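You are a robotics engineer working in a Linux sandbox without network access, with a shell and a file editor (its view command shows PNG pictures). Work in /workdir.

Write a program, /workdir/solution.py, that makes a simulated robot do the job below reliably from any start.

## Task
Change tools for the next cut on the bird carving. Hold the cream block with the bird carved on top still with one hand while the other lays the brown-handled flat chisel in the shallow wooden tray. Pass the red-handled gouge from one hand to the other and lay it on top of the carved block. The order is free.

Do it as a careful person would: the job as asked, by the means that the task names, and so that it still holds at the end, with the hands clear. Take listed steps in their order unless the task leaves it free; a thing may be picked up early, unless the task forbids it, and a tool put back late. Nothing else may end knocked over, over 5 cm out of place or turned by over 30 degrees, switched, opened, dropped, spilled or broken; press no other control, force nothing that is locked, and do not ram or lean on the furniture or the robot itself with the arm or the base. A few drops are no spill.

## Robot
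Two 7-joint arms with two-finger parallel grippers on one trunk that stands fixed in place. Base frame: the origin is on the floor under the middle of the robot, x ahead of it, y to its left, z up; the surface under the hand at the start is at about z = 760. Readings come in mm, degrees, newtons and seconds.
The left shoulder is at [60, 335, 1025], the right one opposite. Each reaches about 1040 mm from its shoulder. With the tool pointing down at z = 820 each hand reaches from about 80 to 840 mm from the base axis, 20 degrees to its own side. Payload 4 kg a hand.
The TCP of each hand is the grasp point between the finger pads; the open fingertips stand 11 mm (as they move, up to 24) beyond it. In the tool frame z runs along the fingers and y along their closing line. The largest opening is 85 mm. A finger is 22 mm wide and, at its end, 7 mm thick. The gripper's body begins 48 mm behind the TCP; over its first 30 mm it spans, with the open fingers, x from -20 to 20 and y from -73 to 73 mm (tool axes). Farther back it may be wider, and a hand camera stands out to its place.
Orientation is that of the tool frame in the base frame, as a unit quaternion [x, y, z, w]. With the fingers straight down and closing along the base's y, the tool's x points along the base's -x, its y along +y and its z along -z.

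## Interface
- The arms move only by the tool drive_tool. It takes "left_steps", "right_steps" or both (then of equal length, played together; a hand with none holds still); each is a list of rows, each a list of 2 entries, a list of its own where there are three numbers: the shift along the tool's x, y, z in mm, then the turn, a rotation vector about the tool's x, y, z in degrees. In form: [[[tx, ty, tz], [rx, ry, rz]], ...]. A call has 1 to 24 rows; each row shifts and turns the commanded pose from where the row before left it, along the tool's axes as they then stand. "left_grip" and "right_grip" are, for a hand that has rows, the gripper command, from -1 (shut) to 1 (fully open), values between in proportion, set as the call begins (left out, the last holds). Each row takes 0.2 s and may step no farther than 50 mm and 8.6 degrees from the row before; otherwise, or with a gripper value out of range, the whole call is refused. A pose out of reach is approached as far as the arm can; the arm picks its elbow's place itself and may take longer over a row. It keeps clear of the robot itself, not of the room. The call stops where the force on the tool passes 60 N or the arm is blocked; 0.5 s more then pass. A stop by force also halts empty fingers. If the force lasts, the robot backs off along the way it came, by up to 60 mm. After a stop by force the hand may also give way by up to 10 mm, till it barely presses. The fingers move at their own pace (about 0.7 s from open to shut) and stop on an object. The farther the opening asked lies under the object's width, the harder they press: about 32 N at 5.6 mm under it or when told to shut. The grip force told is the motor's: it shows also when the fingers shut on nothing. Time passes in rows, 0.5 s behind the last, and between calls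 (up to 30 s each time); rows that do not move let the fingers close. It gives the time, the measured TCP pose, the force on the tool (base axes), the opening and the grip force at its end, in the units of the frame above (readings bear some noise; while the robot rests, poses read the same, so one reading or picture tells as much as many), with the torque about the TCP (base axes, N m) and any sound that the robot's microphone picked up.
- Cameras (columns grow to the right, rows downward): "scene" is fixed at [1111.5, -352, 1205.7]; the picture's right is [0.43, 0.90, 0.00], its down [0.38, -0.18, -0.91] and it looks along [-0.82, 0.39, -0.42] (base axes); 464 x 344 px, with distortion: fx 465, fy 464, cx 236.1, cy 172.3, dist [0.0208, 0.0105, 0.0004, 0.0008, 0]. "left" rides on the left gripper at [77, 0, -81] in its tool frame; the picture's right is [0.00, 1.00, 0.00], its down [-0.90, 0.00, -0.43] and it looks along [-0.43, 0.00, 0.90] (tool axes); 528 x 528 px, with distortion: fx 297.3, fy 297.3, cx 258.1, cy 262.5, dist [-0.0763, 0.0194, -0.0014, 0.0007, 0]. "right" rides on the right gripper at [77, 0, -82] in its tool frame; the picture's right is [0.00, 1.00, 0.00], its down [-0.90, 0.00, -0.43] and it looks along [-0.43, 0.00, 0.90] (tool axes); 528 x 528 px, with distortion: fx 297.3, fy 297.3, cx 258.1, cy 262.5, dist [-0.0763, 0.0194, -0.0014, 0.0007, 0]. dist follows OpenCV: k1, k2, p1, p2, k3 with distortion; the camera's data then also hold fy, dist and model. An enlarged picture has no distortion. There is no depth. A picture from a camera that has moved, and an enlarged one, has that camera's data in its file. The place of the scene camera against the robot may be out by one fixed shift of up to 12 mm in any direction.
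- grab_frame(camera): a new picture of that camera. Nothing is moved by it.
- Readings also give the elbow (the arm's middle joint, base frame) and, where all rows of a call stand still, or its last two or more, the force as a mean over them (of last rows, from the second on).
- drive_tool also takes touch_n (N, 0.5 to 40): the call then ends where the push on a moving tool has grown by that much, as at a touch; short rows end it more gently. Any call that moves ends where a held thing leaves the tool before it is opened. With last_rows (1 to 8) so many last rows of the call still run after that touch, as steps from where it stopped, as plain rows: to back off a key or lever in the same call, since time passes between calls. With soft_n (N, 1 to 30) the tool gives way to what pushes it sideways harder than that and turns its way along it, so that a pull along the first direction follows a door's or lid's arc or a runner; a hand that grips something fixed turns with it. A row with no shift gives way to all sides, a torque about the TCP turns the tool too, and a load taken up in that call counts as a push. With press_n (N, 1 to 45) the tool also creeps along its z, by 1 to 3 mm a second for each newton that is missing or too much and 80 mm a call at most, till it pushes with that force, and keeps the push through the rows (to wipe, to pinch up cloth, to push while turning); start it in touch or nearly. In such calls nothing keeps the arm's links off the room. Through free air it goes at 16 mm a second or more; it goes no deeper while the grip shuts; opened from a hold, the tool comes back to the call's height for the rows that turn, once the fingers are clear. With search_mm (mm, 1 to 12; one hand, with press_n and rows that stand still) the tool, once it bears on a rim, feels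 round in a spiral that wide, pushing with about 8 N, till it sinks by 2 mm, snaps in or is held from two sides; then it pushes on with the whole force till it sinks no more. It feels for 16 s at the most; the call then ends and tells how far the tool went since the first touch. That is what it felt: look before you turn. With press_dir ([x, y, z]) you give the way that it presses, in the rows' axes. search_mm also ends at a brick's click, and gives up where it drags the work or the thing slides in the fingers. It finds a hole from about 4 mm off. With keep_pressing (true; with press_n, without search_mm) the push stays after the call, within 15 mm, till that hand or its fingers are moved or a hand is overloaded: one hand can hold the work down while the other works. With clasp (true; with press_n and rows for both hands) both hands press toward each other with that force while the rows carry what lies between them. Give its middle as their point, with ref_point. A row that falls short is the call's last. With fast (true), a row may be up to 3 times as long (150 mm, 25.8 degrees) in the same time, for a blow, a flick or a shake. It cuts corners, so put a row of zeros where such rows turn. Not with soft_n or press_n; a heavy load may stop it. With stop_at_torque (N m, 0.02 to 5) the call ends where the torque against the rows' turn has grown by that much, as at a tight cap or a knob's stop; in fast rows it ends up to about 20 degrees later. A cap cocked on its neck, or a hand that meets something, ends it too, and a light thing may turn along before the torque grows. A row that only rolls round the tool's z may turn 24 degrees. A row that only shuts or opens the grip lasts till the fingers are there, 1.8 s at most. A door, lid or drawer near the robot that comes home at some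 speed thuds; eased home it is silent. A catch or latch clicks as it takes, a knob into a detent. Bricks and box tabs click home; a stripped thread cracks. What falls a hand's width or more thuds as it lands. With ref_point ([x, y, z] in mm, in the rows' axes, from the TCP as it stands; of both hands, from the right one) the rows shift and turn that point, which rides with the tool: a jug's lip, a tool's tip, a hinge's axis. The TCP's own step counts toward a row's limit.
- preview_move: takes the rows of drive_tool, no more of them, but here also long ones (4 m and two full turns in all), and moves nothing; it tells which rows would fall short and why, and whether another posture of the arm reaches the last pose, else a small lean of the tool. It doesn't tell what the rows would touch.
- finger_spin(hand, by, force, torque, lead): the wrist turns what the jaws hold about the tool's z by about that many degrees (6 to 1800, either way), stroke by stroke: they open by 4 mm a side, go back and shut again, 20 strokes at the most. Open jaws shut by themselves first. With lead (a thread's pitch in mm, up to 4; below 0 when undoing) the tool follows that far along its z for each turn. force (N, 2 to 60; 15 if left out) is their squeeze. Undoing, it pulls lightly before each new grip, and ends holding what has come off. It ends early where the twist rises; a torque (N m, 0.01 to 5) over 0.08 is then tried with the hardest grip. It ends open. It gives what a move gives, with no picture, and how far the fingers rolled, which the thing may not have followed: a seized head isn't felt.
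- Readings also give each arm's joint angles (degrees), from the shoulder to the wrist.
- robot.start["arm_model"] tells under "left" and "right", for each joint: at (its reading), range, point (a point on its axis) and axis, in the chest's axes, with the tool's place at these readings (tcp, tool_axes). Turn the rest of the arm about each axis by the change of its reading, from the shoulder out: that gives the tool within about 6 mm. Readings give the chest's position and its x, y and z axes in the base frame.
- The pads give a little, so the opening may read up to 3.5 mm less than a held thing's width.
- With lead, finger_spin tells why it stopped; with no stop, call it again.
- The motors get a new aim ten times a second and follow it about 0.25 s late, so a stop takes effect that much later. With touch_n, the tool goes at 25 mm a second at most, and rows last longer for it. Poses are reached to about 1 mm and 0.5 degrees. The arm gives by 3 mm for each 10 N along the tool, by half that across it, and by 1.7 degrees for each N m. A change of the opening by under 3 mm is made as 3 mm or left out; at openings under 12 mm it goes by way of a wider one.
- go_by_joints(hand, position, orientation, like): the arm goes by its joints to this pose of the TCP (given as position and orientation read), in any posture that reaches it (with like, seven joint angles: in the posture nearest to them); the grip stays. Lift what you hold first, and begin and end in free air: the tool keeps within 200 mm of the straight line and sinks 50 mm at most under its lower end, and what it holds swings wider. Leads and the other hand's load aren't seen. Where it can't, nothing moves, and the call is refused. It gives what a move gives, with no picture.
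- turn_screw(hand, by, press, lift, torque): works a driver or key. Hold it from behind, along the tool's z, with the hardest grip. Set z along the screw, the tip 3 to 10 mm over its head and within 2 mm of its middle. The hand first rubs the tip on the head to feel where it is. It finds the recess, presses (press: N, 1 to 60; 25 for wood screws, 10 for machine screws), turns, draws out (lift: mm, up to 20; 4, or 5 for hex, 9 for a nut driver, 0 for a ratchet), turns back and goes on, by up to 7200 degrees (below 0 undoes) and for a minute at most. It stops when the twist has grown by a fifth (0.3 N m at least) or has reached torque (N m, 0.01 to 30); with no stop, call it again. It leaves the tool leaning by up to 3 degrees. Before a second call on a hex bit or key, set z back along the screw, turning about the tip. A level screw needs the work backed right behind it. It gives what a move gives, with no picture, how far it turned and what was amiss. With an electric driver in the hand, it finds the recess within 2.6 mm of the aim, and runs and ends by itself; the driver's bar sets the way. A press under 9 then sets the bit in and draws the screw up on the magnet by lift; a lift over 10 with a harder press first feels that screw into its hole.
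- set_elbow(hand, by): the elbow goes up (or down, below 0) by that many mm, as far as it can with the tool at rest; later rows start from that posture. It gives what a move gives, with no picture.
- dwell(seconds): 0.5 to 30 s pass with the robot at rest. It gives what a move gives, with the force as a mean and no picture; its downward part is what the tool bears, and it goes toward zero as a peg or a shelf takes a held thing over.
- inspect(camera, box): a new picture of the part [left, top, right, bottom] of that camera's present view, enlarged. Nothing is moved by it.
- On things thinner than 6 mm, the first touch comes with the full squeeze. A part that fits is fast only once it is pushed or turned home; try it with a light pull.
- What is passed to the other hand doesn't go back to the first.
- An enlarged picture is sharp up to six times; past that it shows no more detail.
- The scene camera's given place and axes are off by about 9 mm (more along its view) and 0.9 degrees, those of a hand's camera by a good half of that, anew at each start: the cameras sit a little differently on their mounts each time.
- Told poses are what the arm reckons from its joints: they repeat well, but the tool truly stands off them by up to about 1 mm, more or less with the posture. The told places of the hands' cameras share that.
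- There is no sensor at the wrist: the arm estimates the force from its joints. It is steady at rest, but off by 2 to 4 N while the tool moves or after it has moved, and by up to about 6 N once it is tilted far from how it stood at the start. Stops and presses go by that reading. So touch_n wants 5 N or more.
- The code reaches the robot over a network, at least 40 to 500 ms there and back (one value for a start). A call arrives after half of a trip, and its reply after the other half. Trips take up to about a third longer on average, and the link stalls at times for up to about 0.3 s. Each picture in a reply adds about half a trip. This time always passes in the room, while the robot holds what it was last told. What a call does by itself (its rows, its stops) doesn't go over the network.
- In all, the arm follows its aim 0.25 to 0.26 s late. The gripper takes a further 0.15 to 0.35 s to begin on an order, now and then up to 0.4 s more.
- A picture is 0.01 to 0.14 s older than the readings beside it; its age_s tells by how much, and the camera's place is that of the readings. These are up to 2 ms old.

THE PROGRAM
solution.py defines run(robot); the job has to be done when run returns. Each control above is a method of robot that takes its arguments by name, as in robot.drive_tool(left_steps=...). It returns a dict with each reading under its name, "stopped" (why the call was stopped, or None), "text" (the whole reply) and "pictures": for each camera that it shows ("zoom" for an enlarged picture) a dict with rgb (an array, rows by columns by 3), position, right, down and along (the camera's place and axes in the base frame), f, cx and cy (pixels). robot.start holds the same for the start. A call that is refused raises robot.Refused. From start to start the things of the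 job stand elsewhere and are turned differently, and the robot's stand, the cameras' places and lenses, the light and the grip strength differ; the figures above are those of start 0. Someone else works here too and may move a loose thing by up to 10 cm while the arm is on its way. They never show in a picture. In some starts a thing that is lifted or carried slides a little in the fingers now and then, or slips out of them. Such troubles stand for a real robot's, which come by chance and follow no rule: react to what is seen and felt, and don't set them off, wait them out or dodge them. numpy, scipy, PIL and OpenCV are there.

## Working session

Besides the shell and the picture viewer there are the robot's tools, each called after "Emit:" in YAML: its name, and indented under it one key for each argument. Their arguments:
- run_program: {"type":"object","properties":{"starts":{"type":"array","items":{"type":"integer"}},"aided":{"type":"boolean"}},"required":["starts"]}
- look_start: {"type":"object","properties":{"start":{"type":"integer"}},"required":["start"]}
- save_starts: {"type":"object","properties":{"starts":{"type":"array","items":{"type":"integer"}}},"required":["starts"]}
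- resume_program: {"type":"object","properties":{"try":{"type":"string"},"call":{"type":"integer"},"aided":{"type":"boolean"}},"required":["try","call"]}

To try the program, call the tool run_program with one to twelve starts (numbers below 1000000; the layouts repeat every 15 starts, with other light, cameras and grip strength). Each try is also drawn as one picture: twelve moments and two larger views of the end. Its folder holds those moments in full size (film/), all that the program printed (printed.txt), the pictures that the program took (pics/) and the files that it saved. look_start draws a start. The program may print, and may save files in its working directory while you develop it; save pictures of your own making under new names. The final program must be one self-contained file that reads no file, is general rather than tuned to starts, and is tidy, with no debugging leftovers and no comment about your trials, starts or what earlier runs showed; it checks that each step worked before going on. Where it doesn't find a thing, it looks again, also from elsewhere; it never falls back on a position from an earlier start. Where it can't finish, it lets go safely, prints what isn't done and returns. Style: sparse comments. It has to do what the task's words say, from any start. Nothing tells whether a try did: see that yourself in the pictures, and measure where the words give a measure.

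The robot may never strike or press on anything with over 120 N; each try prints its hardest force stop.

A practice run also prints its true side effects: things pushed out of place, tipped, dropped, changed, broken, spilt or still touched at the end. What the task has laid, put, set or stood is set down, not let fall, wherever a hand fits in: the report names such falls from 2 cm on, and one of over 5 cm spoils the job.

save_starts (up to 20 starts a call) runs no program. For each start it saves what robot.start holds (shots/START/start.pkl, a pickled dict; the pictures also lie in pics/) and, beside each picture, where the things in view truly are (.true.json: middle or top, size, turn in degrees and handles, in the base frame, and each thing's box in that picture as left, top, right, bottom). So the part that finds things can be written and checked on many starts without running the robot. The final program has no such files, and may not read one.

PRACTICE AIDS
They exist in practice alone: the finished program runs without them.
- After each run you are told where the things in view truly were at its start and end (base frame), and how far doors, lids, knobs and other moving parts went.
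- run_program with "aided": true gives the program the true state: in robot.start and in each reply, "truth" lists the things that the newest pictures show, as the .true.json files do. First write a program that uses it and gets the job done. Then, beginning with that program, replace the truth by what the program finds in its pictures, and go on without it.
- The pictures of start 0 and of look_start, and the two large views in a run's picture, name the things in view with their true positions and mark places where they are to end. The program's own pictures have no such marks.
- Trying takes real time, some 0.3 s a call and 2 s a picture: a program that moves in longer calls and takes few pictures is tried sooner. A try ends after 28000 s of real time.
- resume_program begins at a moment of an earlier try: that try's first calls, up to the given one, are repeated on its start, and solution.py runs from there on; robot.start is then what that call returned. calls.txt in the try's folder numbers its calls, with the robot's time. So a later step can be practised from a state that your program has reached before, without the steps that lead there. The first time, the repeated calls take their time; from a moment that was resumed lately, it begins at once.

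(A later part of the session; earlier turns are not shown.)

```bash
cd /workdir && cat dev/v3_find.py dev/v4_scene.py
```

```text
# ---------------------------------------------------------------- finding things

BOXES = {"block": (BLOCK_SIDE, BLOCK_SIDE, BLOCK_FACE), "tray": (*TRAY_SIZE, TRAY_RIM)}
PROBES = np.linspace(-1, 1, 12)
BOX_SHARES, TOOL_SHARES = np.full(4, 0.25), np.array([0.24, 0.24, 0.11, 0.2, 0.07, 0.07, 0.07])
HANDLE_PATCH = np.linspace(-66, 26, 47), np.linspace(-6, 6, 7)
STEEL_PATCH = np.linspace(42, 70, 15), np.linspace(-2, 2, 3)

Sighting = namedtuple("Sighting", "place quality")


def box_outline(name, places, eye):
    """Points and outward normals of a box's silhouette: the foot of a side that faces the eye, else its top."""
    length, width, top = BOXES[name]
    normals = direction(places[:, 3:4] + [0, 90, 180, 270])[:, :, None]
    reach, span = np.array([[length, width] * 2, [width, length] * 2])[..., None, None] / 2
    points = places[:, None, None, :3] + reach * normals + (span - 6) * PROBES[:, None] * np.cross(UP, normals)
    foot = TABLE + (6 * (np.abs(PROBES) < 0.6) if name == "block" else 1)
    points[..., 2] = np.where(((eye - points) * normals).sum(-1) > 0, foot, top)
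    return points, normals


def tool_outline(name, places, eye):
    """Points and outward normals of the handle's sides, butt and neck, and of the blade's sides and tip."""
    middle, axis = places[:, None, :3], tool_axis(places)[:, None]
    across = unit(np.cross(axis, eye - middle))
    facing = np.cross(across, axis)
    slant = np.sign(((eye - middle + TOOL_END * axis) * axis).sum(-1, keepdims=True))
    line = PROBES[:, None]
    points = [(-24 + 44 * line) * axis + side * HANDLE_RADIUS * across for side in (1, -1)]
    points += [end * axis + 3 * line * across + lift * facing for end, lift in ((-TOOL_END, 6.5 * slant), (HANDLE_END, 7.5))]
    points += [(61 + 10 * line) * axis + side * BLADE_WIDTH[name] / 2 * across for side in (1, -1)]
    points += [TOOL_END * axis + 2 * line * across]
    return middle[:, None] + np.stack(points, 1), np.stack([across, -across, -axis, axis, across, -across, axis], 1)


def saturated(strength):
    return 0.8 * np.tanh(strength) + 0.25 * np.tanh(strength / 4)


def contrast(name, step):
    """How much a step in tone, inside less outside, looks like an edge of the thing; about 1 at most."""
    if name in BOXES:
        return saturated(step @ np.float32([4, 0, 4 if name == "tray" else 0]))
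    return saturated(np.sqrt(step ** 2 @ np.float32([16, 80, 50])))


def likeness(name, tones):
    """From 0 to 1: whether the tones could be those of the thing, with or without a sheen on it."""
    light, red, yellow = np.moveaxis(tones, -1, 0)
    margins = {"block": [(light - 0.25) / 2, 0.1 - yellow],
               "tray": [light / 2, yellow],
               "chisel": [(0.5 - light) / 2, (light + 0.55) / 2, red + 0.06, 0.22 - yellow, 0.17 - np.abs(red - yellow - 0.05)],
               "gouge": [red - yellow - 0.17],
               "wide gouge": [(light - 0.1) / 2, yellow - red + 0.06]}[name]
    return np.clip(np.min(margins, 0) / 0.08 + 0.5, 0, 1)


def greyer(handle, steel):
    return np.clip((handle - steel) @ np.float32([0, 1, 1]) / 0.25, 0, 1)


def evidence(name, places, views, blur):
    """For each place and edge: how clearly the views show it, and how much of it is in sight."""
    total, weights, sight = 0.0, 0.0, 0.0
    for view in views:
        points, normals = (box_outline if name in BOXES else tool_outline)(name, places, view.eye)
        reach = max(blur, 1.4 * np.linalg.norm(view.eye - places[0, :3]) / view.picture["f"])
        (inner, inner_seen), (outer, outer_seen) = (view.sample(points + way * reach * normals) for way in (-1, 1))
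        pieces = points.shape[:2] + (4, 3)
        seen = (inner_seen & outer_seen).reshape(pieces).all(-1)
        step = (inner - outer).reshape(pieces + (3,)).mean(-2)
        found = contrast(name, step)
        if name not in BOXES:
            found[:, 3] = saturated(10 * step[:, 3, :, 1])
        weight = view.weight(places[0, :3]) * seen
        total, weights, sight = total + weight * found, weights + weight, np.maximum(sight, seen)
    return total.sum(-1) / np.maximum(weights.sum(-1), 1e-9), sight.mean(-1)


def best_near(name, place, views, spans, blur):
    """The best fitting place among those at the given steps along, across, up, in yaw and in pitch."""
    steps = np.array(list(itertools.product(*spans)), float)
    places = place + np.c_[steps[:, :3] @ level_axes(place[3]), steps[:, 3:]]
    clear, sight = evidence(name, places, views, blur)
    scores = np.where(sight > 0, clear, 0.3) @ (BOX_SHARES if name in BOXES else TOOL_SHARES)
    return places[np.argmax(scores - np.abs(steps) @ [4e-4, 4e-4, 1e-3, 4e-4, 1e-3])]


def fit(name, place, views, afloat=False):
    """Moves the place to where the outline fits best; with afloat, in height and pitch too."""
    along, across = [np.arange(-6, 7, 3)] * 2 if name in BOXES else (np.arange(-12, 13, 3), np.arange(-4, 5, 2))
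    place = best_near(name, place, views, (along, across, (-6, 0, 6, 12) if afloat else [0], (-2, 0, 2), [0]), 2.5)
    for size in (2.0, 2.0, 2.0, 1.0, 1.0, 0.5, 0.5):
        step = np.array([0, -size, size])
        rise = 2 * step if afloat else [0]
        place = best_near(name, place, views, (step, step, rise, 0.8 * step, rise), size + 0.5)
    return place


def clearness(name, place, views):
    """From 0 to about 1: whether all edges of the outline that are in sight show, and enough of them are."""
    clear, sight = (rows[0] for rows in evidence(name, place[None], views, 1.0))
    shown = sight > 0
    if shown.sum() < 2:
        return 0.0
    return np.exp(np.log(np.maximum(clear[shown], 0.15)).mean()) * (0.7 + 0.3 * sight.mean())


def looks(name, place, views):
    """From 0 to 1: how well what lies inside the outline suits the thing; a block has to be carved."""
    def inside(along, across):
        return top_view(views, place[:3] + plane(along, across, 0.0) @ [tool_axis(place), direction(place[3] + 90), UP])

    if name in BOXES:
        tones, seen = inside(*(np.arange(-0.38 * side, 0.38 * side, 1.5) for side in BOXES[name][:2]))
        if not seen.any():
            return 0.0
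        relief = np.abs(tones[..., 0] - cv2.medianBlur(tones[..., 0], 5))[seen].mean()
        return min(likeness(name, tones[seen]).mean() / 0.65, 1) * (min(relief / 0.012, 1) ** 2 if name == "block" else 1)
    (handle, seen), (steel, steel_seen) = inside(*HANDLE_PATCH), inside(*STEEL_PATCH)
    rows = handle[seen.all(1)]
    if len(rows) < 3:
        return 0.0
    uneven = np.linalg.norm(rows.std(0).mean(0) * [2.5, 3 if name == "gouge" else 8, 6])
    grey = greyer(rows.mean((0, 1)), np.median(steel[steel_seen], 0)) if steel_seen.mean() > 0.5 else 0.8
    return likeness(name, rows).mean() * np.exp(-1.5 * uneven ** 2) * (0.4 + 0.6 * grey)


def candidates(name, views, middle, reach, count):
    """Places within reach (in x and y) of a middle where a top view at its height shows something like the thing."""
    spacing = 2.0
    grid = middle[:3] + plane(*(np.arange(-r, r, spacing) for r in reach), 0.0)
    tones, seen = top_view(views, grid)
    seen = cv2.erode(np.float32(seen), np.ones((5, 5), np.uint8))
    slopes = np.gradient(cv2.GaussianBlur(tones, (0, 0), 1.2 if name in BOXES else 0.6), axis=(0, 1))
    like = likeness(name, tones) * seen

    def mean_over(image, along, across, yaw):
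        cells = np.rint(plane(along, across, 0.0).reshape(-1, 3) @ level_axes(yaw)[:, :2] / spacing).astype(int)
        half = np.abs(cells).max()
        kernel = np.zeros((2 * half + 1,) * 2, np.float32)
        np.add.at(kernel, tuple(cells.T + half), 1 / len(cells))
        return cv2.filter2D(np.float32(image), -1, kernel, borderType=cv2.BORDER_CONSTANT)

    def edge(yaw, distance, first, last):
        over, beside = (contrast(name, -2 * (x * slopes[0] + y * slopes[1])) for x, y, _ in np.float32(level_axes(yaw)[:2]))
        return mean_over((over - 0.7 * np.abs(beside)) * seen, np.array([distance]), np.linspace(first, last, 60), yaw)

    def score(yaw):
        if name in BOXES:
            halves = np.array(BOXES[name][:2]) / 2
            edges = [edge(yaw + 90 * k, halves[k % 2], -halves[1 - k % 2], halves[1 - k % 2]) for k in range(4)]
            inside = mean_over(like, *(np.linspace(-half, half, 40) for half in halves), yaw)
            return (np.mean(edges, 0) + np.sort(edges, 0)[1]) * inside
        edges = [edge(yaw + 90, HANDLE_RADIUS, -25, 70), edge(yaw - 90, HANDLE_RADIUS, -70, 25)]
        steel = greyer(mean_over(tones, *HANDLE_PATCH, yaw), mean_over(tones, *STEEL_PATCH, yaw))
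        return (np.mean(edges, 0) + np.min(edges, 0)) * mean_over(like, *HANDLE_PATCH, yaw) ** 2 * (0.2 + 0.8 * steel)

    best, best_yaw = np.zeros(seen.shape), np.zeros(seen.shape)
    for yaw in np.arange(0, {"block": 90, "tray": 180}.get(name, 360), 5.0):
        scores = score(yaw)
        best, best_yaw = np.maximum(best, scores), np.where(scores > best, yaw, best_yaw)
    places = []
    while len(places) < count and best.max() > 0.05:
        cell = np.unravel_index(np.argmax(best), best.shape)
        places.append(np.r_[grid[cell], best_yaw[cell], 0])
        best[np.linalg.norm(grid - grid[cell], axis=-1) < 30] = 0
    return places


def best_sighting(name, guesses, views, afloat=False):
    places = [fit(name, guess, views, afloat) for guess in guesses]
    sightings = [Sighting(place, clearness(name, place, views) * looks(name, place, views)) for place in places]
    return max(sightings, key=lambda sighting: sighting.quality, default=Sighting(None, 0.0))


def settled(place):
    """A tool that is about level and at the height of a support lies on that support."""
    support = min((ON_BENCH, IN_TRAY, ON_BLOCK), key=lambda z: abs(z - place[2]))
    return np.r_[place[:2], support, place[3], 0] if abs(support - place[2]) < 4 and abs(place[4]) < 5 else place


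# ---------------------------------------------------------------- the scene

TOURS = ([(380, 200, 320, 180, 0), (590, 200, 290, 180, 0), (560, 240, 290, 270, 0), (700, 190, 250, 355, -20),
          (640, 370, 260, 270, -10)],
         [(380, 170, 240, 180, -20), (500, 170, 230, 250, -15), (650, 170, 230, 300, -20), (700, 330, 230, 340, -20),
          (500, 400, 240, 260, -20)])
BENCH_MIDDLE, BENCH_REACH = np.array([570.0, 0.0, TABLE]), (370, 560)
SURE, LIKELY = 0.5, 0.28


class Scene:
    """Where the things are, as far as the hands' cameras have shown."""

    def __init__(self, rig):
        self.rig, self.place = rig, {}
        self.mounts = self.levels = None

    def look(self, hand):
        view = View(self.rig, hand, self.rig.robot.grab_frame(camera=hand)["pictures"][hand])
        if self.mounts:
            view.adjust(self.mounts[hand], self.levels[hand])
        return view

    def tour(self, lookouts):
        """Pictures from both hands along a round that begins and ends at rest."""
        rig, views = self.rig, []
        for pose in [raised(lookout, TABLE) for lookout in lookouts] + [REST]:
            stopped = rig.play({hand: rig.rows(hand, mirrored(pose, hand), 45) for hand in HANDS})
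            if stopped:
                raise Trouble(f"the look round was stopped: {stopped}")
            views += [self.look(hand) for hand in HANDS]
        if not self.mounts:
            self.levels = {hand: np.median([view.level for view in views if view.hand == hand], 0) for hand in HANDS}
            self.mounts = calibrate(views, self.levels)
        return views

    def survey(self, needed):
        """Finds all things afresh, with a second round of pictures if a needed one does not show."""
        earlier, views = self.place, []
        self.rig.park_both()
        for lookouts in TOURS:
            views += self.tour(lookouts)
            self.place = {}
            for name in ("block", "tray", "wide gouge", "chisel", "gouge"):
                sighting = self.search(name, views, earlier.get(name))
                if sighting.quality > SURE:
                    self.place[name] = sighting.place if name in BOXES else settled(sighting.place)
            missing = [name for name in needed if name not in self.place]
            if not missing:
                return
        raise Trouble(f"not found: {', '.join(missing)}")

    def search(self, name, views, last_seen):
        tool = name not in BOXES
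        sighting = best_sighting(name, [] if last_seen is None else [last_seen], views, tool)
        if sighting.quality > 0.7:
            return sighting
        areas = [] if name == "wide gouge" else [(at_height(BENCH_MIDDLE, ON_BENCH if tool else BOXES[name][2]), BENCH_REACH, 8)]
        areas += [(at_height(self.place[support], z), (170, 170), 3)
                  for support, z in (("tray", IN_TRAY + 4), ("block", ON_BLOCK)) if tool and support in self.place]
        found = best_sighting(name, [guess for area in areas for guess in candidates(name, views, *area)], views, tool)
        return max(sighting, found, key=lambda option: option.quality)

    def check(self, name, view, tolerance):
        """Finds a thing again from close by; it must not have moved by more than the tolerance."""
        before = self.place[name]
        sighting = best_sighting(name, [before] + candidates(name, [view], before, (200, 200), 2), [view])
        if sighting.quality < LIKELY:
            raise Trouble(f"the {name} is not seen where it was")
        after, period = sighting.place, {"block": 90, "tray": 180}.get(name, 360)
        after[3] = before[3] + (after[3] - before[3] + period / 2) % period - period / 2
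        self.place[name] = after
        if np.linalg.norm((after - before)[:4]) > tolerance:
            raise Trouble(f"the {name} has been moved")

    def in_hand(self, name, hand, grip, views):
        """The grip as the views show it; one view tells the offset only. The tool is then masked in them."""
        pose = self.rig.pose(hand)
        place = expected = place_for(pose, grip)
        seen = (fit(name, expected, views, True) if len(views) > 1 else
                best_near(name, expected, views, (np.arange(-14, 15), (-1.5, 0, 1.5), [0], [0], [0]), 1.5))
        ends_clear, ends_sight = (rows[0, 2:4] for rows in evidence(name, seen[None], views, 1.5))
        if clearness(name, seen, views) > 0.45 and (ends_clear * ends_sight).max() > 0.55:
            place = seen
        for view in views:
            view.hide(place[:3] + box((-82, 82), (-14, 14), (-16, 16)) @ level_axes(place[3]))
        return grip_for(pose, place, grip[1])

    def chisel_in_tray(self):
        chisel = self.place["chisel"]
        ends = seen_from(self.place["tray"], tool_ends(chisel))[:, :2]
        return (np.abs(ends) < np.array(TRAY_INSIDE) / 2 + 4).all() and chisel[2] < IN_TRAY + 5

    def gouge_on_block(self):
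        gouge = self.place["gouge"]
        balance = seen_from(self.place["block"], gouge[:3] + BALANCE * tool_axis(gouge))[:2]
        return np.abs(balance).max() < BLOCK_SIDE / 2 - 15 and abs(gouge[2] - ON_BLOCK) < 8
```

```bash
cd /workdir && cat dev/p4_job.py; cat dev/data.py
```

```text
# ---------------------------------------------------------------- the job

class Job:
    def __init__(self, robot):
        self.rig = Rig(robot)
        self.scene = Scene(self.rig)
        self.taker = None
        self.set_down = set()
        self.trails = {}

    def check(self, name, hand, tolerance=25.0):
        self.scene.check(name, self.scene.look(hand), tolerance)
        return self.scene.place[name]

    def hold_block(self, hand, route):
        """Presses on the block's top with the fingertips; gives the force that the hand read before."""
        rig = self.rig
        rig.open(hand, 40)
        rig.swing(hand, route.joints[0])
        pose = hold_pose(self.check("block", hand), *route.poses[-1, 3:])
        rig.move(hand, raised(pose, 25))
        self.check("block", hand, 14)
        free = rig.bearing(hand)
        if not rig.feel(hand, raised(pose, -14)) or abs(rig.pose(hand)[2] - pose[2]) > 9:
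            raise Trouble("the block's top is not where it was seen")
        rig.press_down(hand, HOLD_FORCE)
        self.keep_holding(hand, free)
        return free

    def keep_holding(self, hand, free):
        if self.rig.bearing(hand) - free < HOLD_FORCE / 2:
            self.rig.press_down(hand, HOLD_FORCE)
        if self.rig.bearing(hand) - free < HOLD_FORCE / 3:
            raise Trouble("the hand does not bear on the block")

    def make_room(self, name, hands):
        """Draws a tool away from what it lies against, with the fingertips on its handle."""
        rig, place = self.rig, self.scene.place
        right, left = side_room(place, name, BALANCE)
        away = np.r_[direction(place[name][3] + (90 if left > right else -90)), 0, 0]
        for hand in sorted(hands, key=lambda hand: -SIDE[hand] * place[name][1]):
            touches = [pose_for(place[name], [BALANCE, flip, 0, FINGER_TIP + HANDLE_RADIUS]) + 2 * away for flip in (0, 180)]
            options = [(np.zeros(4), [at_height(touch, TRAVEL), touch]) for touch in touches for _ in SWIVELS]
            routes = clear_of(rate_routes(rig.arms[hand], options, SWIVELS * 2, (2,), place["block"], slice(0, 0)), rig.arms[OTHER[hand]])
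            if routes:
                touch = routes[0].poses[1]
                rig.open(hand, 0)
                rig.swing(hand, routes[0].joints[0])
                rig.move(hand, raised(touch, 20))
                if rig.feel(hand, raised(touch, -8)):
                    rig.press_down(hand, 6, rig.rows(hand, rig.pose(hand) + 30 * away, 3))
                break
        raise Trouble(f"the fingers had no room beside the {name}")

    def pick_up(self, name, hand, route):
        rig = self.rig
        rig.open(hand, OPENING)
        rig.swing(hand, route.joints[0])
        rig.move(hand, raised(pose_for(self.check(name, hand), route.grip), 45))
        grasp = pose_for(self.check(name, hand, 12), route.grip)
        opening = max(opening_for(self.scene.place, name, route.grip[0]), LEAST_OPENING)
        if opening < OPENING:
            rig.open(hand, opening)
        rig.move(hand, raised(grasp, 28))
        if rig.feel(hand, grasp, step=5):
            if rig.pose(hand)[2] - grasp[2] > 7:
                raise Trouble(f"the fingers landed on something before they were round the {name}")
            rig.move(hand, raised(rig.pose(hand), 3.5))
        self.set_down.discard(name)
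        rig.open(hand, 0)
        if not rig.holds_tool(hand):
            raise Trouble(f"the fingers missed the {name}")
        self.trails[hand] = [grasp]
        self.carry(name, hand, [at_height(grasp, route.poses[2, 2]), *route.poses[3:5]])

    def carry(self, name, hand, poses):
        poses, trail = np.array(poses, float).reshape(-1, 5), self.trails[hand]
        self.rig.move(hand, poses, step=25)
        if not self.rig.holds_tool(hand):
            raise Trouble(f"the {name} slipped out")
        poses[:, 3] += trail[-1][3] + wrap(poses[0, 3] - trail[-1][3]) - poses[0, 3]
        trail.extend(poses)

    def lay(self, name, hand, pose):
        """Lowers the tool until it is borne, and lets go."""
        rig = self.rig
        self.carry(name, hand, raised(pose, 22))
        touched = rig.feel(hand, raised(pose, -10), step=2.5, force=5)
        if not rig.holds_tool(hand):
            raise Trouble(f"the {name} slipped out")
        if not touched or rig.pose(hand)[2] - pose[2] > 14:
            raise Trouble(f"the {name} did not meet its support at the height that was seen")
        self.let_go(hand)
        self.set_down.add(name)

    def let_go(self, hand):
        self.rig.open(hand, 36)
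        self.rig.ease_off(hand)
        self.rig.rise(hand)

    def lay_chisel(self):
        rig, scene = self.rig, self.scene
        grips = single_grips(scene.place, "chisel")
        plan = plan_chisel(rig.arms, scene.place, grips) if grips else self.make_room("chisel", HANDS)
        if not plan:
            raise Trouble("no way to reach block, chisel and tray together")
        holder, hold, route, late = plan
        hand = OTHER[holder]
        if late:
            self.pick_up("chisel", hand, route)
        free = self.hold_block(holder, hold)
        if not late:
            self.pick_up("chisel", hand, route)
        view = scene.look(hand)
        grip = scene.in_hand("chisel", hand, route.grip, [view])
        scene.check("tray", view, 30)
        goal = min(tray_goals(scene.place), key=lambda goal: abs(wrap(goal[3] + grip[1] - rig.pose(hand)[3])))
        self.keep_holding(holder, free)
        self.lay("chisel", hand, pose_for(goal, grip))
        scene.place["chisel"] = goal
        self.check("chisel", hand)
        if not scene.chisel_in_tray():
            raise Trouble("the chisel does not lie in the tray")
        rig.ease_off(holder)
        rig.park_both()

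    def take_over(self, giver, give_grip, route):
        """Closes the other hand on the free end of the gouge's handle; gives its grip."""
        rig, scene, taker = self.rig, self.scene, OTHER[giver]
        rig.open(taker, OPENING)
        rig.swing(taker, route.joints[0])
        for _ in range(3):
            give_grip = scene.in_hand("gouge", giver, give_grip, [scene.look(giver), scene.look(taker)])
            if not rig.holds_tool(giver):
                raise Trouble("the gouge slipped out")
            spacing = abs(NECK_GRIP - BUTT_GRIP) * np.sign(route.grip[0] - give_grip[0])
            grip = np.r_[np.clip(give_grip[0] + spacing, BUTT_GRIP - 6, NECK_GRIP + 6), route.grip[1:]]
            grasp = pose_for(place_for(rig.pose(giver), give_grip), grip)
            rig.move(taker, backed_off(grasp, 40))
            if not rig.feel(taker, grasp, step=5):
                rig.open(taker, 0)
                if rig.holds_tool(taker):
                    self.trails[taker] = [raised(grasp, ON_BENCH - CARRY), grasp]
                    return grip
                rig.open(taker, OPENING)
            rig.move(taker, backed_off(grasp, 115))
        raise Trouble("the second hand did not get hold of the gouge")

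    def pass_gouge(self):
        """Picks up the gouge and passes it; gives the taker's grip with the gouge over the block."""
        rig, place = self.rig, self.scene.place
        grips = pass_grips(place)
        plan = plan_pass(rig.arms, place, grips) if grips else self.make_room("gouge", HANDS)
        if not plan:
            raise Trouble("no way to pass the gouge")
        giver, give, take = plan
        taker = OTHER[giver]
        self.pick_up("gouge", giver, give)
        self.carry("gouge", giver, give.poses[5])
        try:
            grip = self.take_over(giver, give.grip, take)
        except Trouble:
            rig.park(taker)
            raise
        rig.open(giver, OPENING)
        self.taker = taker
        rig.move(giver, backed_off(rig.pose(giver), 115))
        rig.park(giver)
        self.carry("gouge", taker, take.poses[2:4])
        return grip

    def fetch_gouge(self):
        """Once passed, the gouge stays with the taker: that hand alone picks it up again."""
        arms, place = self.rig.arms, self.scene.place
        grips = single_grips(place, "gouge") or self.make_room("gouge", [self.taker])
        routes = carry_routes(arms[self.taker], place["block"], place["gouge"], grips, block_goals(place["block"]), ON_BLOCK + 35)
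        routes = clear_of(routes, arms[OTHER[self.taker]])
        if not routes:
            raise Trouble(f"the {self.taker} hand does not reach the gouge")
        self.pick_up("gouge", self.taker, routes[0])
        return routes[0].grip

    def lay_gouge(self):
        scene = self.scene
        grip = self.fetch_gouge() if self.taker else self.pass_gouge()
        view = scene.look(self.taker)
        grip = scene.in_hand("gouge", self.taker, grip, [view])
        scene.check("block", view, 40)
        goal = block_goal(scene.place["block"], self.rig.pose(self.taker)[3] - grip[1])
        self.lay("gouge", self.taker, pose_for(goal, grip))
        scene.place["gouge"] = goal

    def put_back(self, hand):
        """Takes a held tool back along the way that it came and sets it down."""
        rig, trail = self.rig, self.trails.get(hand, [])
        if len(trail) > 1:
            with suppress(Trouble):
                rig.move(hand, trail[:0:-1], step=25)
        if rig.holds_tool(hand):
            rig.feel(hand, at_height(rig.pose(hand), TABLE + 10), force=5)
        self.let_go(hand)

    def recover(self):
        """Leaves both hands empty and clear of things."""
        rig = self.rig
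        for hand in HANDS:
            if rig.holds_tool(hand):
                with suppress(Trouble):
                    self.put_back(hand)
        for hand in HANDS:
            with suppress(Trouble):
                if rig.pose(hand)[2] < TRAVEL - 30:
                    rig.ease_off(hand)
                rig.open(hand, OPENING)
        with suppress(Trouble):
            rig.park_both()

    def work(self):
        """Looks, does what is still to do, and goes on until a look shows nothing left; gives what is not done."""
        scene = self.scene
        steps = {"chisel": (self.lay_chisel, scene.chisel_in_tray), "gouge": (self.lay_gouge, scene.gouge_on_block)}
        tries, undone = dict.fromkeys(steps, 0), list(steps)
        while True:
            wanted = [name for name in steps if tries[name] < ATTEMPTS]
            current = next((name for name in wanted if name in undone), None)
            try:
                scene.survey(["block", "tray", *wanted])
                undone = [name for name, (_, holds) in steps.items() if not (name in self.set_down and name in scene.place and holds())]
                if "gouge" not in undone or not set(wanted) & set(undone):
                    return undone
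                for current in [name for name in wanted if name in undone]:
                    tries[current] += 1
                    steps[current][0]()
            except Trouble as trouble:
                print(f"Trouble: {trouble}")
                self.recover()


def run(robot):
    job = Job(robot)
    undone = job.work()
    for name in undone:
        print(f"Not done: {name}")
import pickle, sys, time, glob, os
os.chdir('/workdir')
src = ''.join(open('dev/' + f).read() for f in os.environ.get('PARTS', 'p0_head.py p1_plan.py v1_view.py v2_cal.py v3_find.py p3_rig.py').split() if os.path.exists('dev/' + f))
exec(compile(src, 'parts', 'exec'))
np.set_printoptions(precision=1, suppress=True, linewidth=200)
NAMES = {'block': 'carved bird block', 'tray': 'tool tray', 'chisel': 'flat chisel', 'gouge': 'narrow gouge', 'wide gouge': 'wide gouge'}
class Fake:
    def __init__(s, start): s.start = start
def truth_of(shot):
    T = {t['name']: t for t in shot['truth'] if 'centre' in t and 'yaw' in t}
    return {k: np.array(T[n]['centre'] + [T[n]['yaw'], 0], float) for k, n in NAMES.items() if n in T}
def load(folder):
    D = pickle.load(open(folder + '/shots.pkl', 'rb'))
    rig = Rig(Fake(D['start'])); rig.mounts = {h: np.zeros(6) for h in HANDS}
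    for x in D['shots']:
        x['pic']['rgb'] = cv2.imdecode(x['pic']['rgb'], 1)
    shots = D['shots']
    M = pickle.load(open('my/mounts.pkl', 'rb'))
    rig.level = {h: np.median([raw_view(rig, x).level for x in shots[:10] if x['hand'] == h], 0) for h in HANDS}
    rig.mounts = M[folder] if folder in M else calibrate([view_of(rig, x) for x in shots[:10]])
    return rig, shots
def raw_view(rig, x):
    rig.now = x['now']
    return View(rig, x['hand'], x['pic'])
def view_of(rig, x):
    v = raw_view(rig, x); v.adjust(rig.mounts[x['hand']], rig.level[x['hand']])
    return v
RUNS = ['runs/004_start0'] + ['runs/005_start%d' % s for s in (1,2,3,4,5,6,7,8,9,10,12,13)]
def show(name, ims, cols):
    h = max(i.shape[0] for i in ims); w = max(i.shape[1] for i in ims); out = []
    for i in ims:
        o = np.zeros((h, w, 3), np.uint8); o[:i.shape[0], :i.shape[1]] = i if i.ndim == 3 else i[..., None]; out.append(o)
    while len(out) % cols: out.append(out[0] * 0)
    cv2.imwrite('my/' + name, np.vstack([np.hstack(out[i:i + cols]) for i in range(0, len(out), cols)])[..., ::-1])
```

View /workdir/start0/pics/000_scene.png

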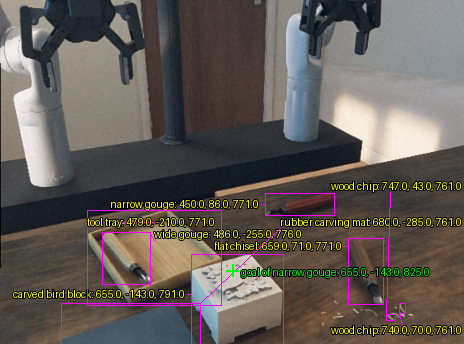

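```bash
cd /workdir && cat dev/t_plan.py dev/t6.py dev/t9.py dev/t11.py; ls runs; ls dev/old; cat dev/old/p4_job.py | head -120
```

```text
import pickle,json,time,sys
exec(open('dev/p0_head.py').read()+open('dev/p1_plan.py').read())
np.set_printoptions(precision=0,suppress=True,linewidth=200)
def load(s):
    d=pickle.load(open(f'shots/{s}/start.pkl','rb'))
    T={}
    for t in json.load(open(f'shots/{s}/pics/000_right.true.json'))['things']:
        if 'centre' in t and 'yaw' in t: T[t['name']]=np.array(t['centre']+[t['yaw']])
    return d,T
if __name__=='__main__':
  for s in map(int,sys.argv[1:]):
    d,T=load(s); arms={h:Arm(d,h) for h in HANDS}
    block,tray,ch,go=T['carved bird block'],T['tool tray'],T['flat chisel'],T['narrow gouge']
    t=time.time()
    for holder in HANDS:
        H=hold_routes(arms[holder],block); C=carry_routes(arms[OTHER[holder]],block,tray_goals(tray,[T['wide gouge']]),CARRY,pick=ch,grips=single_grips())
        b=best_pair(H,C)
        if b: print(s,holder,len(H),len(C),'score %.2f'%b[0],'gap %.0f'%gap(b[2].balls,RADII,b[1].balls[-1],RADII).min(),'hold',b[1].poses[-1],np.degrees(b[1].joints[-1]),'%.2f'%b[1].score,'carry',b[2].grip,b[2].poses[[1,5],3],np.degrees(b[2].joints[16]),'%.2f'%b[2].score,'%.1fs'%(time.time()-t))
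        else: print(s,holder,len(H),len(C),None)
    t=time.time()
    p=plan_pass(arms,go,block,meeting_places(block,[(tray,120)]))
    if p: print('   pass',p[0],p[3],p[1].grip,p[1].poses[[1,5],3],'%.2f'%p[1].score,np.degrees(p[1].joints[16]),'take',p[2].poses[[1,4],3],'%.2f'%p[2].score,np.degrees(p[2].joints[2]),'%.1fs'%(time.time()-t))
    else: print('   pass None')
exec(open('/workdir/dev/data.py').read())
np.set_printoptions(precision=2)
M = pickle.load(open('my/mounts.pkl', 'rb'))
for r in RUNS:
    rig, shots = load(r); rig.mounts = M[r]
    views = [view_of(rig, x) for x in shots[:10]]
    T = {}
    for x in shots[:10]: T.update(truth_of(x))
    for name in sys.argv[1:]:
        name = name.replace('_', ' ')
        t = time.time(); out = []
        area = ((220, 920), (-560, 560)) if name != 'wide gouge' else [(c - 130, c + 130) for c in T['tray'][:2]]
        for i, p in enumerate(candidates(name, views, area, BOXES[name][2] if name in BOXES else ON_BENCH + 5 * (name == 'wide gouge'), 3)):
            p, s = fit_roughly(name, p, views)
            p, s = fit_finely(name, p, views); e = seen_from(T[name], p)
            if name in BOXES: m = 90 if name == 'block' else 180; e[3] = (e[3] + m / 2) % m - m / 2
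            out.append('d%.2f r%.2f l%.2f(%.3f) %s' % (DEBUG[i], s, looks(name, p, views), DEBUG2[-1], ('e%s' % e[[0, 1, 3]].round(1)) if np.hypot(*e[:2]) < 60 else p[:2].round()))
        print(r[14:], name, '%.1fs' % (time.time() - t), ' | '.join(out[:3]))
exec(open('/workdir/dev/data.py').read())
np.set_printoptions(precision=2)
rng = np.random.default_rng(0); stats = {}
for r in RUNS:
    rig, shots = load(r)
    for i, x in enumerate(shots):
        if not x['tag'].startswith('check'): continue
        name = x['tag'][6:]; T = truth_of(x)
        if name not in T: continue
        v = view_of(rig, x); t = T[name].copy(); kind = name
        if name in BOXES: t[2] = BOXES[name][2]
        else:
            t[2] = {771: 770.5, 776: 775.5}.get(t[2], t[2]); kind += {770.5: ' bench', 775.5: ' tray'}.get(t[2], ' air' if t[2] < 825 else ' block')
        if rig.holds_tool(x['hand']):
            kind += ' loaded'; p = T['chisel' if name == 'tray' else 'gouge']
            v.hide(p[:3] + box((-82, 82), (-14, 14), (-14, 14)) @ np.array([direction(p[3]), direction(p[3] + 90), UP]))
        p0 = t + rng.uniform(-1, 1, 5) * [3, 3, 0, 2, 0]
        p, s = fit_finely(name, fit_roughly(name, p0, [v])[0], [v]); e = seen_from(t, p)[[0, 1, 3]]
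        j = judge(name, p, [v]); d2 = np.array(DEBUG2); d3 = np.array(DEBUG3)
        w = []
        for k in range(4):
            a = rng.uniform(0, 360); q = t + np.r_[rng.uniform(20, 90) * direction(a), rng.uniform(-10, 10), 0]
            q, _ = fit_finely(name, fit_roughly(name, q, [v])[0], [v])
            if np.linalg.norm(q[:2] - t[:2]) > 8: w.append(judge(name, q, [v]))
        stats.setdefault(kind, []).append((e, j, w))
        if np.abs(e).max() > 4 or j[0] < .6 or j[1] < .55: print(r[14:], i, kind, e, np.array(j), d3, d2 if name not in BOXES else '')
for k, rows in sorted(stats.items()):
    e = np.array([x[0] for x in rows]); j = np.array([x[1] for x in rows]); w = np.array([y for x in rows for y in x[2]])
    print(k, len(e), 'mean', e.mean(0), 'sd', e.std(0), 'min judge', j.min(0), 'min q %.2f' % (j[:, 0] * j[:, 1]).min(), 'wrong edges', np.sort(w[:, 0])[-3:], 'wrong q', np.sort(w[:, 0] * w[:, 1])[-3:])
exec(open('/workdir/dev/data.py').read())
rng = np.random.default_rng(0); stats = {}
for r in RUNS:
    rig, shots = load(r)
    for i, x in enumerate(shots):
        if not x['tag'].startswith('hand'): continue
        _, name, tag = x['tag'].split(); T = truth_of(x)
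        if tag not in ('over', 'meeting', 'lifted'): continue
        views = [view_of(rig, x)]; t = T[name].copy(); kind = '%s %d %d' % (name, x['grip'][0], x['grip'][1])
        if tag == 'meeting': views.append(view_of(rig, shots[i + 1])); kind += ' stereo'
        p0 = t + np.r_[rng.uniform(-6, 6) * direction(t[3]) + rng.uniform(-3, 3) * UP, 0, 0]
        p = best_near(name, p0, views, (np.arange(-12, 13, 2), (-1.5, 0, 1.5), (-4, 0, 4), [0], [0]), 2.0)[0]
        p, s = fit_finely(name, p, views, True); e = np.r_[seen_from(t, p), p[4]]
        stats.setdefault(kind, []).append(np.r_[e, judge(name, p, views)])
for k, e in sorted(stats.items()):
    e = np.array(e); print(k, len(e), 'mean', e.mean(0)[:5], 'sd', e.std(0)[:5], 'max', np.abs(e).max(0)[:5], 'judge min', e.min(0)[5:].round(2).tolist())
002_start0
003_start0
004_start0
005_start1
005_start10
005_start12
005_start13
005_start2
005_start3
005_start4
005_start5
005_start6
005_start7
005_start8
005_start9
p0_head.py
p1_plan.py
p2_aided.py
p3_rig.py
p4_job.py
v1_view.py
v2_cal.py
v3_find.py


# ---------------------------------------------------------------- the job

class Job:
    def __init__(self, robot):
        self.rig = Rig(robot)
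        self.scene = Scene(self.rig)
        self.taker = None

    def still_there(self, name, hand, reach=25.0):
        """Looks at a thing again and tells how far it is from where it was taken to be."""
        before = self.scene.place[name]
        after = self.scene.check(name, hand)
        change = seen_from(before, after)
        off = np.hypot(*change[:2]) + abs(change[3])
        if off > reach:
            raise Trouble(f"the {name} has been moved")
        return off

    def hold_block(self, hand, route):
        rig = self.rig
        rig.open(hand, 40)
        rig.swing(hand, route.joints[0])
        self.still_there("block", hand)
        pose = hold_pose(self.scene.place["block"], *route.poses[-1, 3:])
        rig.move(hand, at_height(pose, pose[2] + 25))
        self.still_there("block", hand, 12)
        free = rig.bearing(hand)
        touched = rig.feel(hand, at_height(pose, pose[2] - 14))
        log('hold touch', touched, rig.pose(hand), pose, free)
        if not touched or abs(rig.pose(hand)[2] - pose[2]) > 9:
            raise Trouble("the block's top is not where it was seen")
        rig.press_down(hand, HOLD_FORCE)
        log('pressing', rig.now[hand + '_wrist_force'], rig.pose(hand))
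        if rig.bearing(hand) - free < HOLD_FORCE / 3:
            raise Trouble("the hand does not bear on the block")
        return free

    def pick_up(self, name, hand, route):
        rig = self.rig
        rig.open(hand, OPENING)
        rig.swing(hand, route.joints[0])
        self.still_there(name, hand)
        grasp = pose_for(self.scene.place[name], route.grip)
        rig.move(hand, at_height(grasp, grasp[2] + 45))
        self.still_there(name, hand, 12)
        grasp = pose_for(self.scene.place[name], route.grip)
        rig.move(hand, at_height(grasp, grasp[2] + 28))
        if rig.feel(hand, grasp, step=5):
            if rig.pose(hand)[2] - grasp[2] > 7:
                raise Trouble(f"the fingers landed on something beside the {name}")
            rig.move(hand, at_height(rig.pose(hand), rig.pose(hand)[2] + 3.5))
        rig.open(hand, 0)
        log('closed', rig.width(hand), rig.now[hand + '_finger_force'], rig.pose(hand), grasp, rig.now[hand + '_wrist_force'])
        if not rig.holds_tool(hand):
            raise Trouble(f"the fingers missed the {name}")
        self.scene.in_hand(name, hand, route.grip, 'closed')

    def carry(self, name, hand, poses):
        self.rig.move(hand, poses, step=25)
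        if not self.rig.holds_tool(hand):
            raise Trouble(f"the {name} slipped out")

    def lower(self, name, hand, pose):
        rig = self.rig
        self.carry(name, hand, at_height(pose, pose[2] + 18))
        touched = rig.feel(hand, at_height(pose, pose[2] - 10), step=2.5, force=5)
        log('lowered', touched, rig.pose(hand), pose, rig.now[hand + '_wrist_force'], rig.now['stopped'])
        if not touched or not rig.holds_tool(hand):
            raise Trouble(f"the {name} found no support")

    def let_go(self, hand):
        self.rig.open(hand, 38)
        self.rig.ease_off(hand)
        self.rig.rise(hand)

    def lay_chisel(self):
        rig, place = self.rig, self.scene.place
        goals = tray_goals(place["tray"], [place["wide gouge"]])
        plans = []
        for holder in HANDS:
            carries = carry_routes(rig.arms[OTHER[holder]], place["block"], goals, CARRY, pick=place["chisel"], grips=single_grips())
            pair = best_pair(hold_routes(rig.arms[holder], place["block"]), carries)
            if pair:
                plans.append((*pair, holder))
        if not plans:
            raise Trouble("no way to reach block, chisel and tray together")
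        _, hold, route, holder = max(plans, key=lambda plan: plan[0])
        hand = OTHER[holder]
        free = self.hold_block(holder, hold)
        self.pick_up("chisel", hand, route)
        self.carry("chisel", hand, route.poses[2])
        self.scene.in_hand("chisel", hand, route.grip, 'lifted')
        self.carry("chisel", hand, route.poses[3:5])
        grip = self.scene.in_hand("chisel", hand, route.grip, 'over')
        self.still_there("tray", hand)
        log('joints', np.degrees(rig.joints(hand)), np.degrees(route.joints[15]))
        goals = [pose_for(goal, grip) for goal in tray_goals(place["tray"], [place["wide gouge"]])]
        self.lower("chisel", hand, min(goals, key=lambda pose: abs(wrap(pose[3] - rig.pose(hand)[3]))))
        log('holder', rig.now[holder + '_wrist_force'], rig.pose(holder))
        self.let_go(hand)
        log('holder', rig.now[holder + '_wrist_force'], rig.pose(holder))
        self.scene.check("chisel", hand)
        rig.ease_off(holder)
        log('eased', rig.pose(holder))
        rig.park(hand)
        rig.park(holder)

    def lay_gouge(self):
        rig, place = self.rig, self.scene.place
        plan = plan_pass(rig.arms, place["gouge"], place["block"], meeting_places(place["block"], [(place["tray"], 120)]))
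        if not plan:
            raise Trouble("no way to pass the gouge")
        giver, give, take, meeting = plan
        taker = OTHER[giver]
        self.pick_up("gouge", giver, give)
        self.carry("gouge", giver, give.poses[2])
        self.scene.in_hand("gouge", giver, give.grip, 'lifted')
        self.carry("gouge", giver, give.poses[3:5])
```

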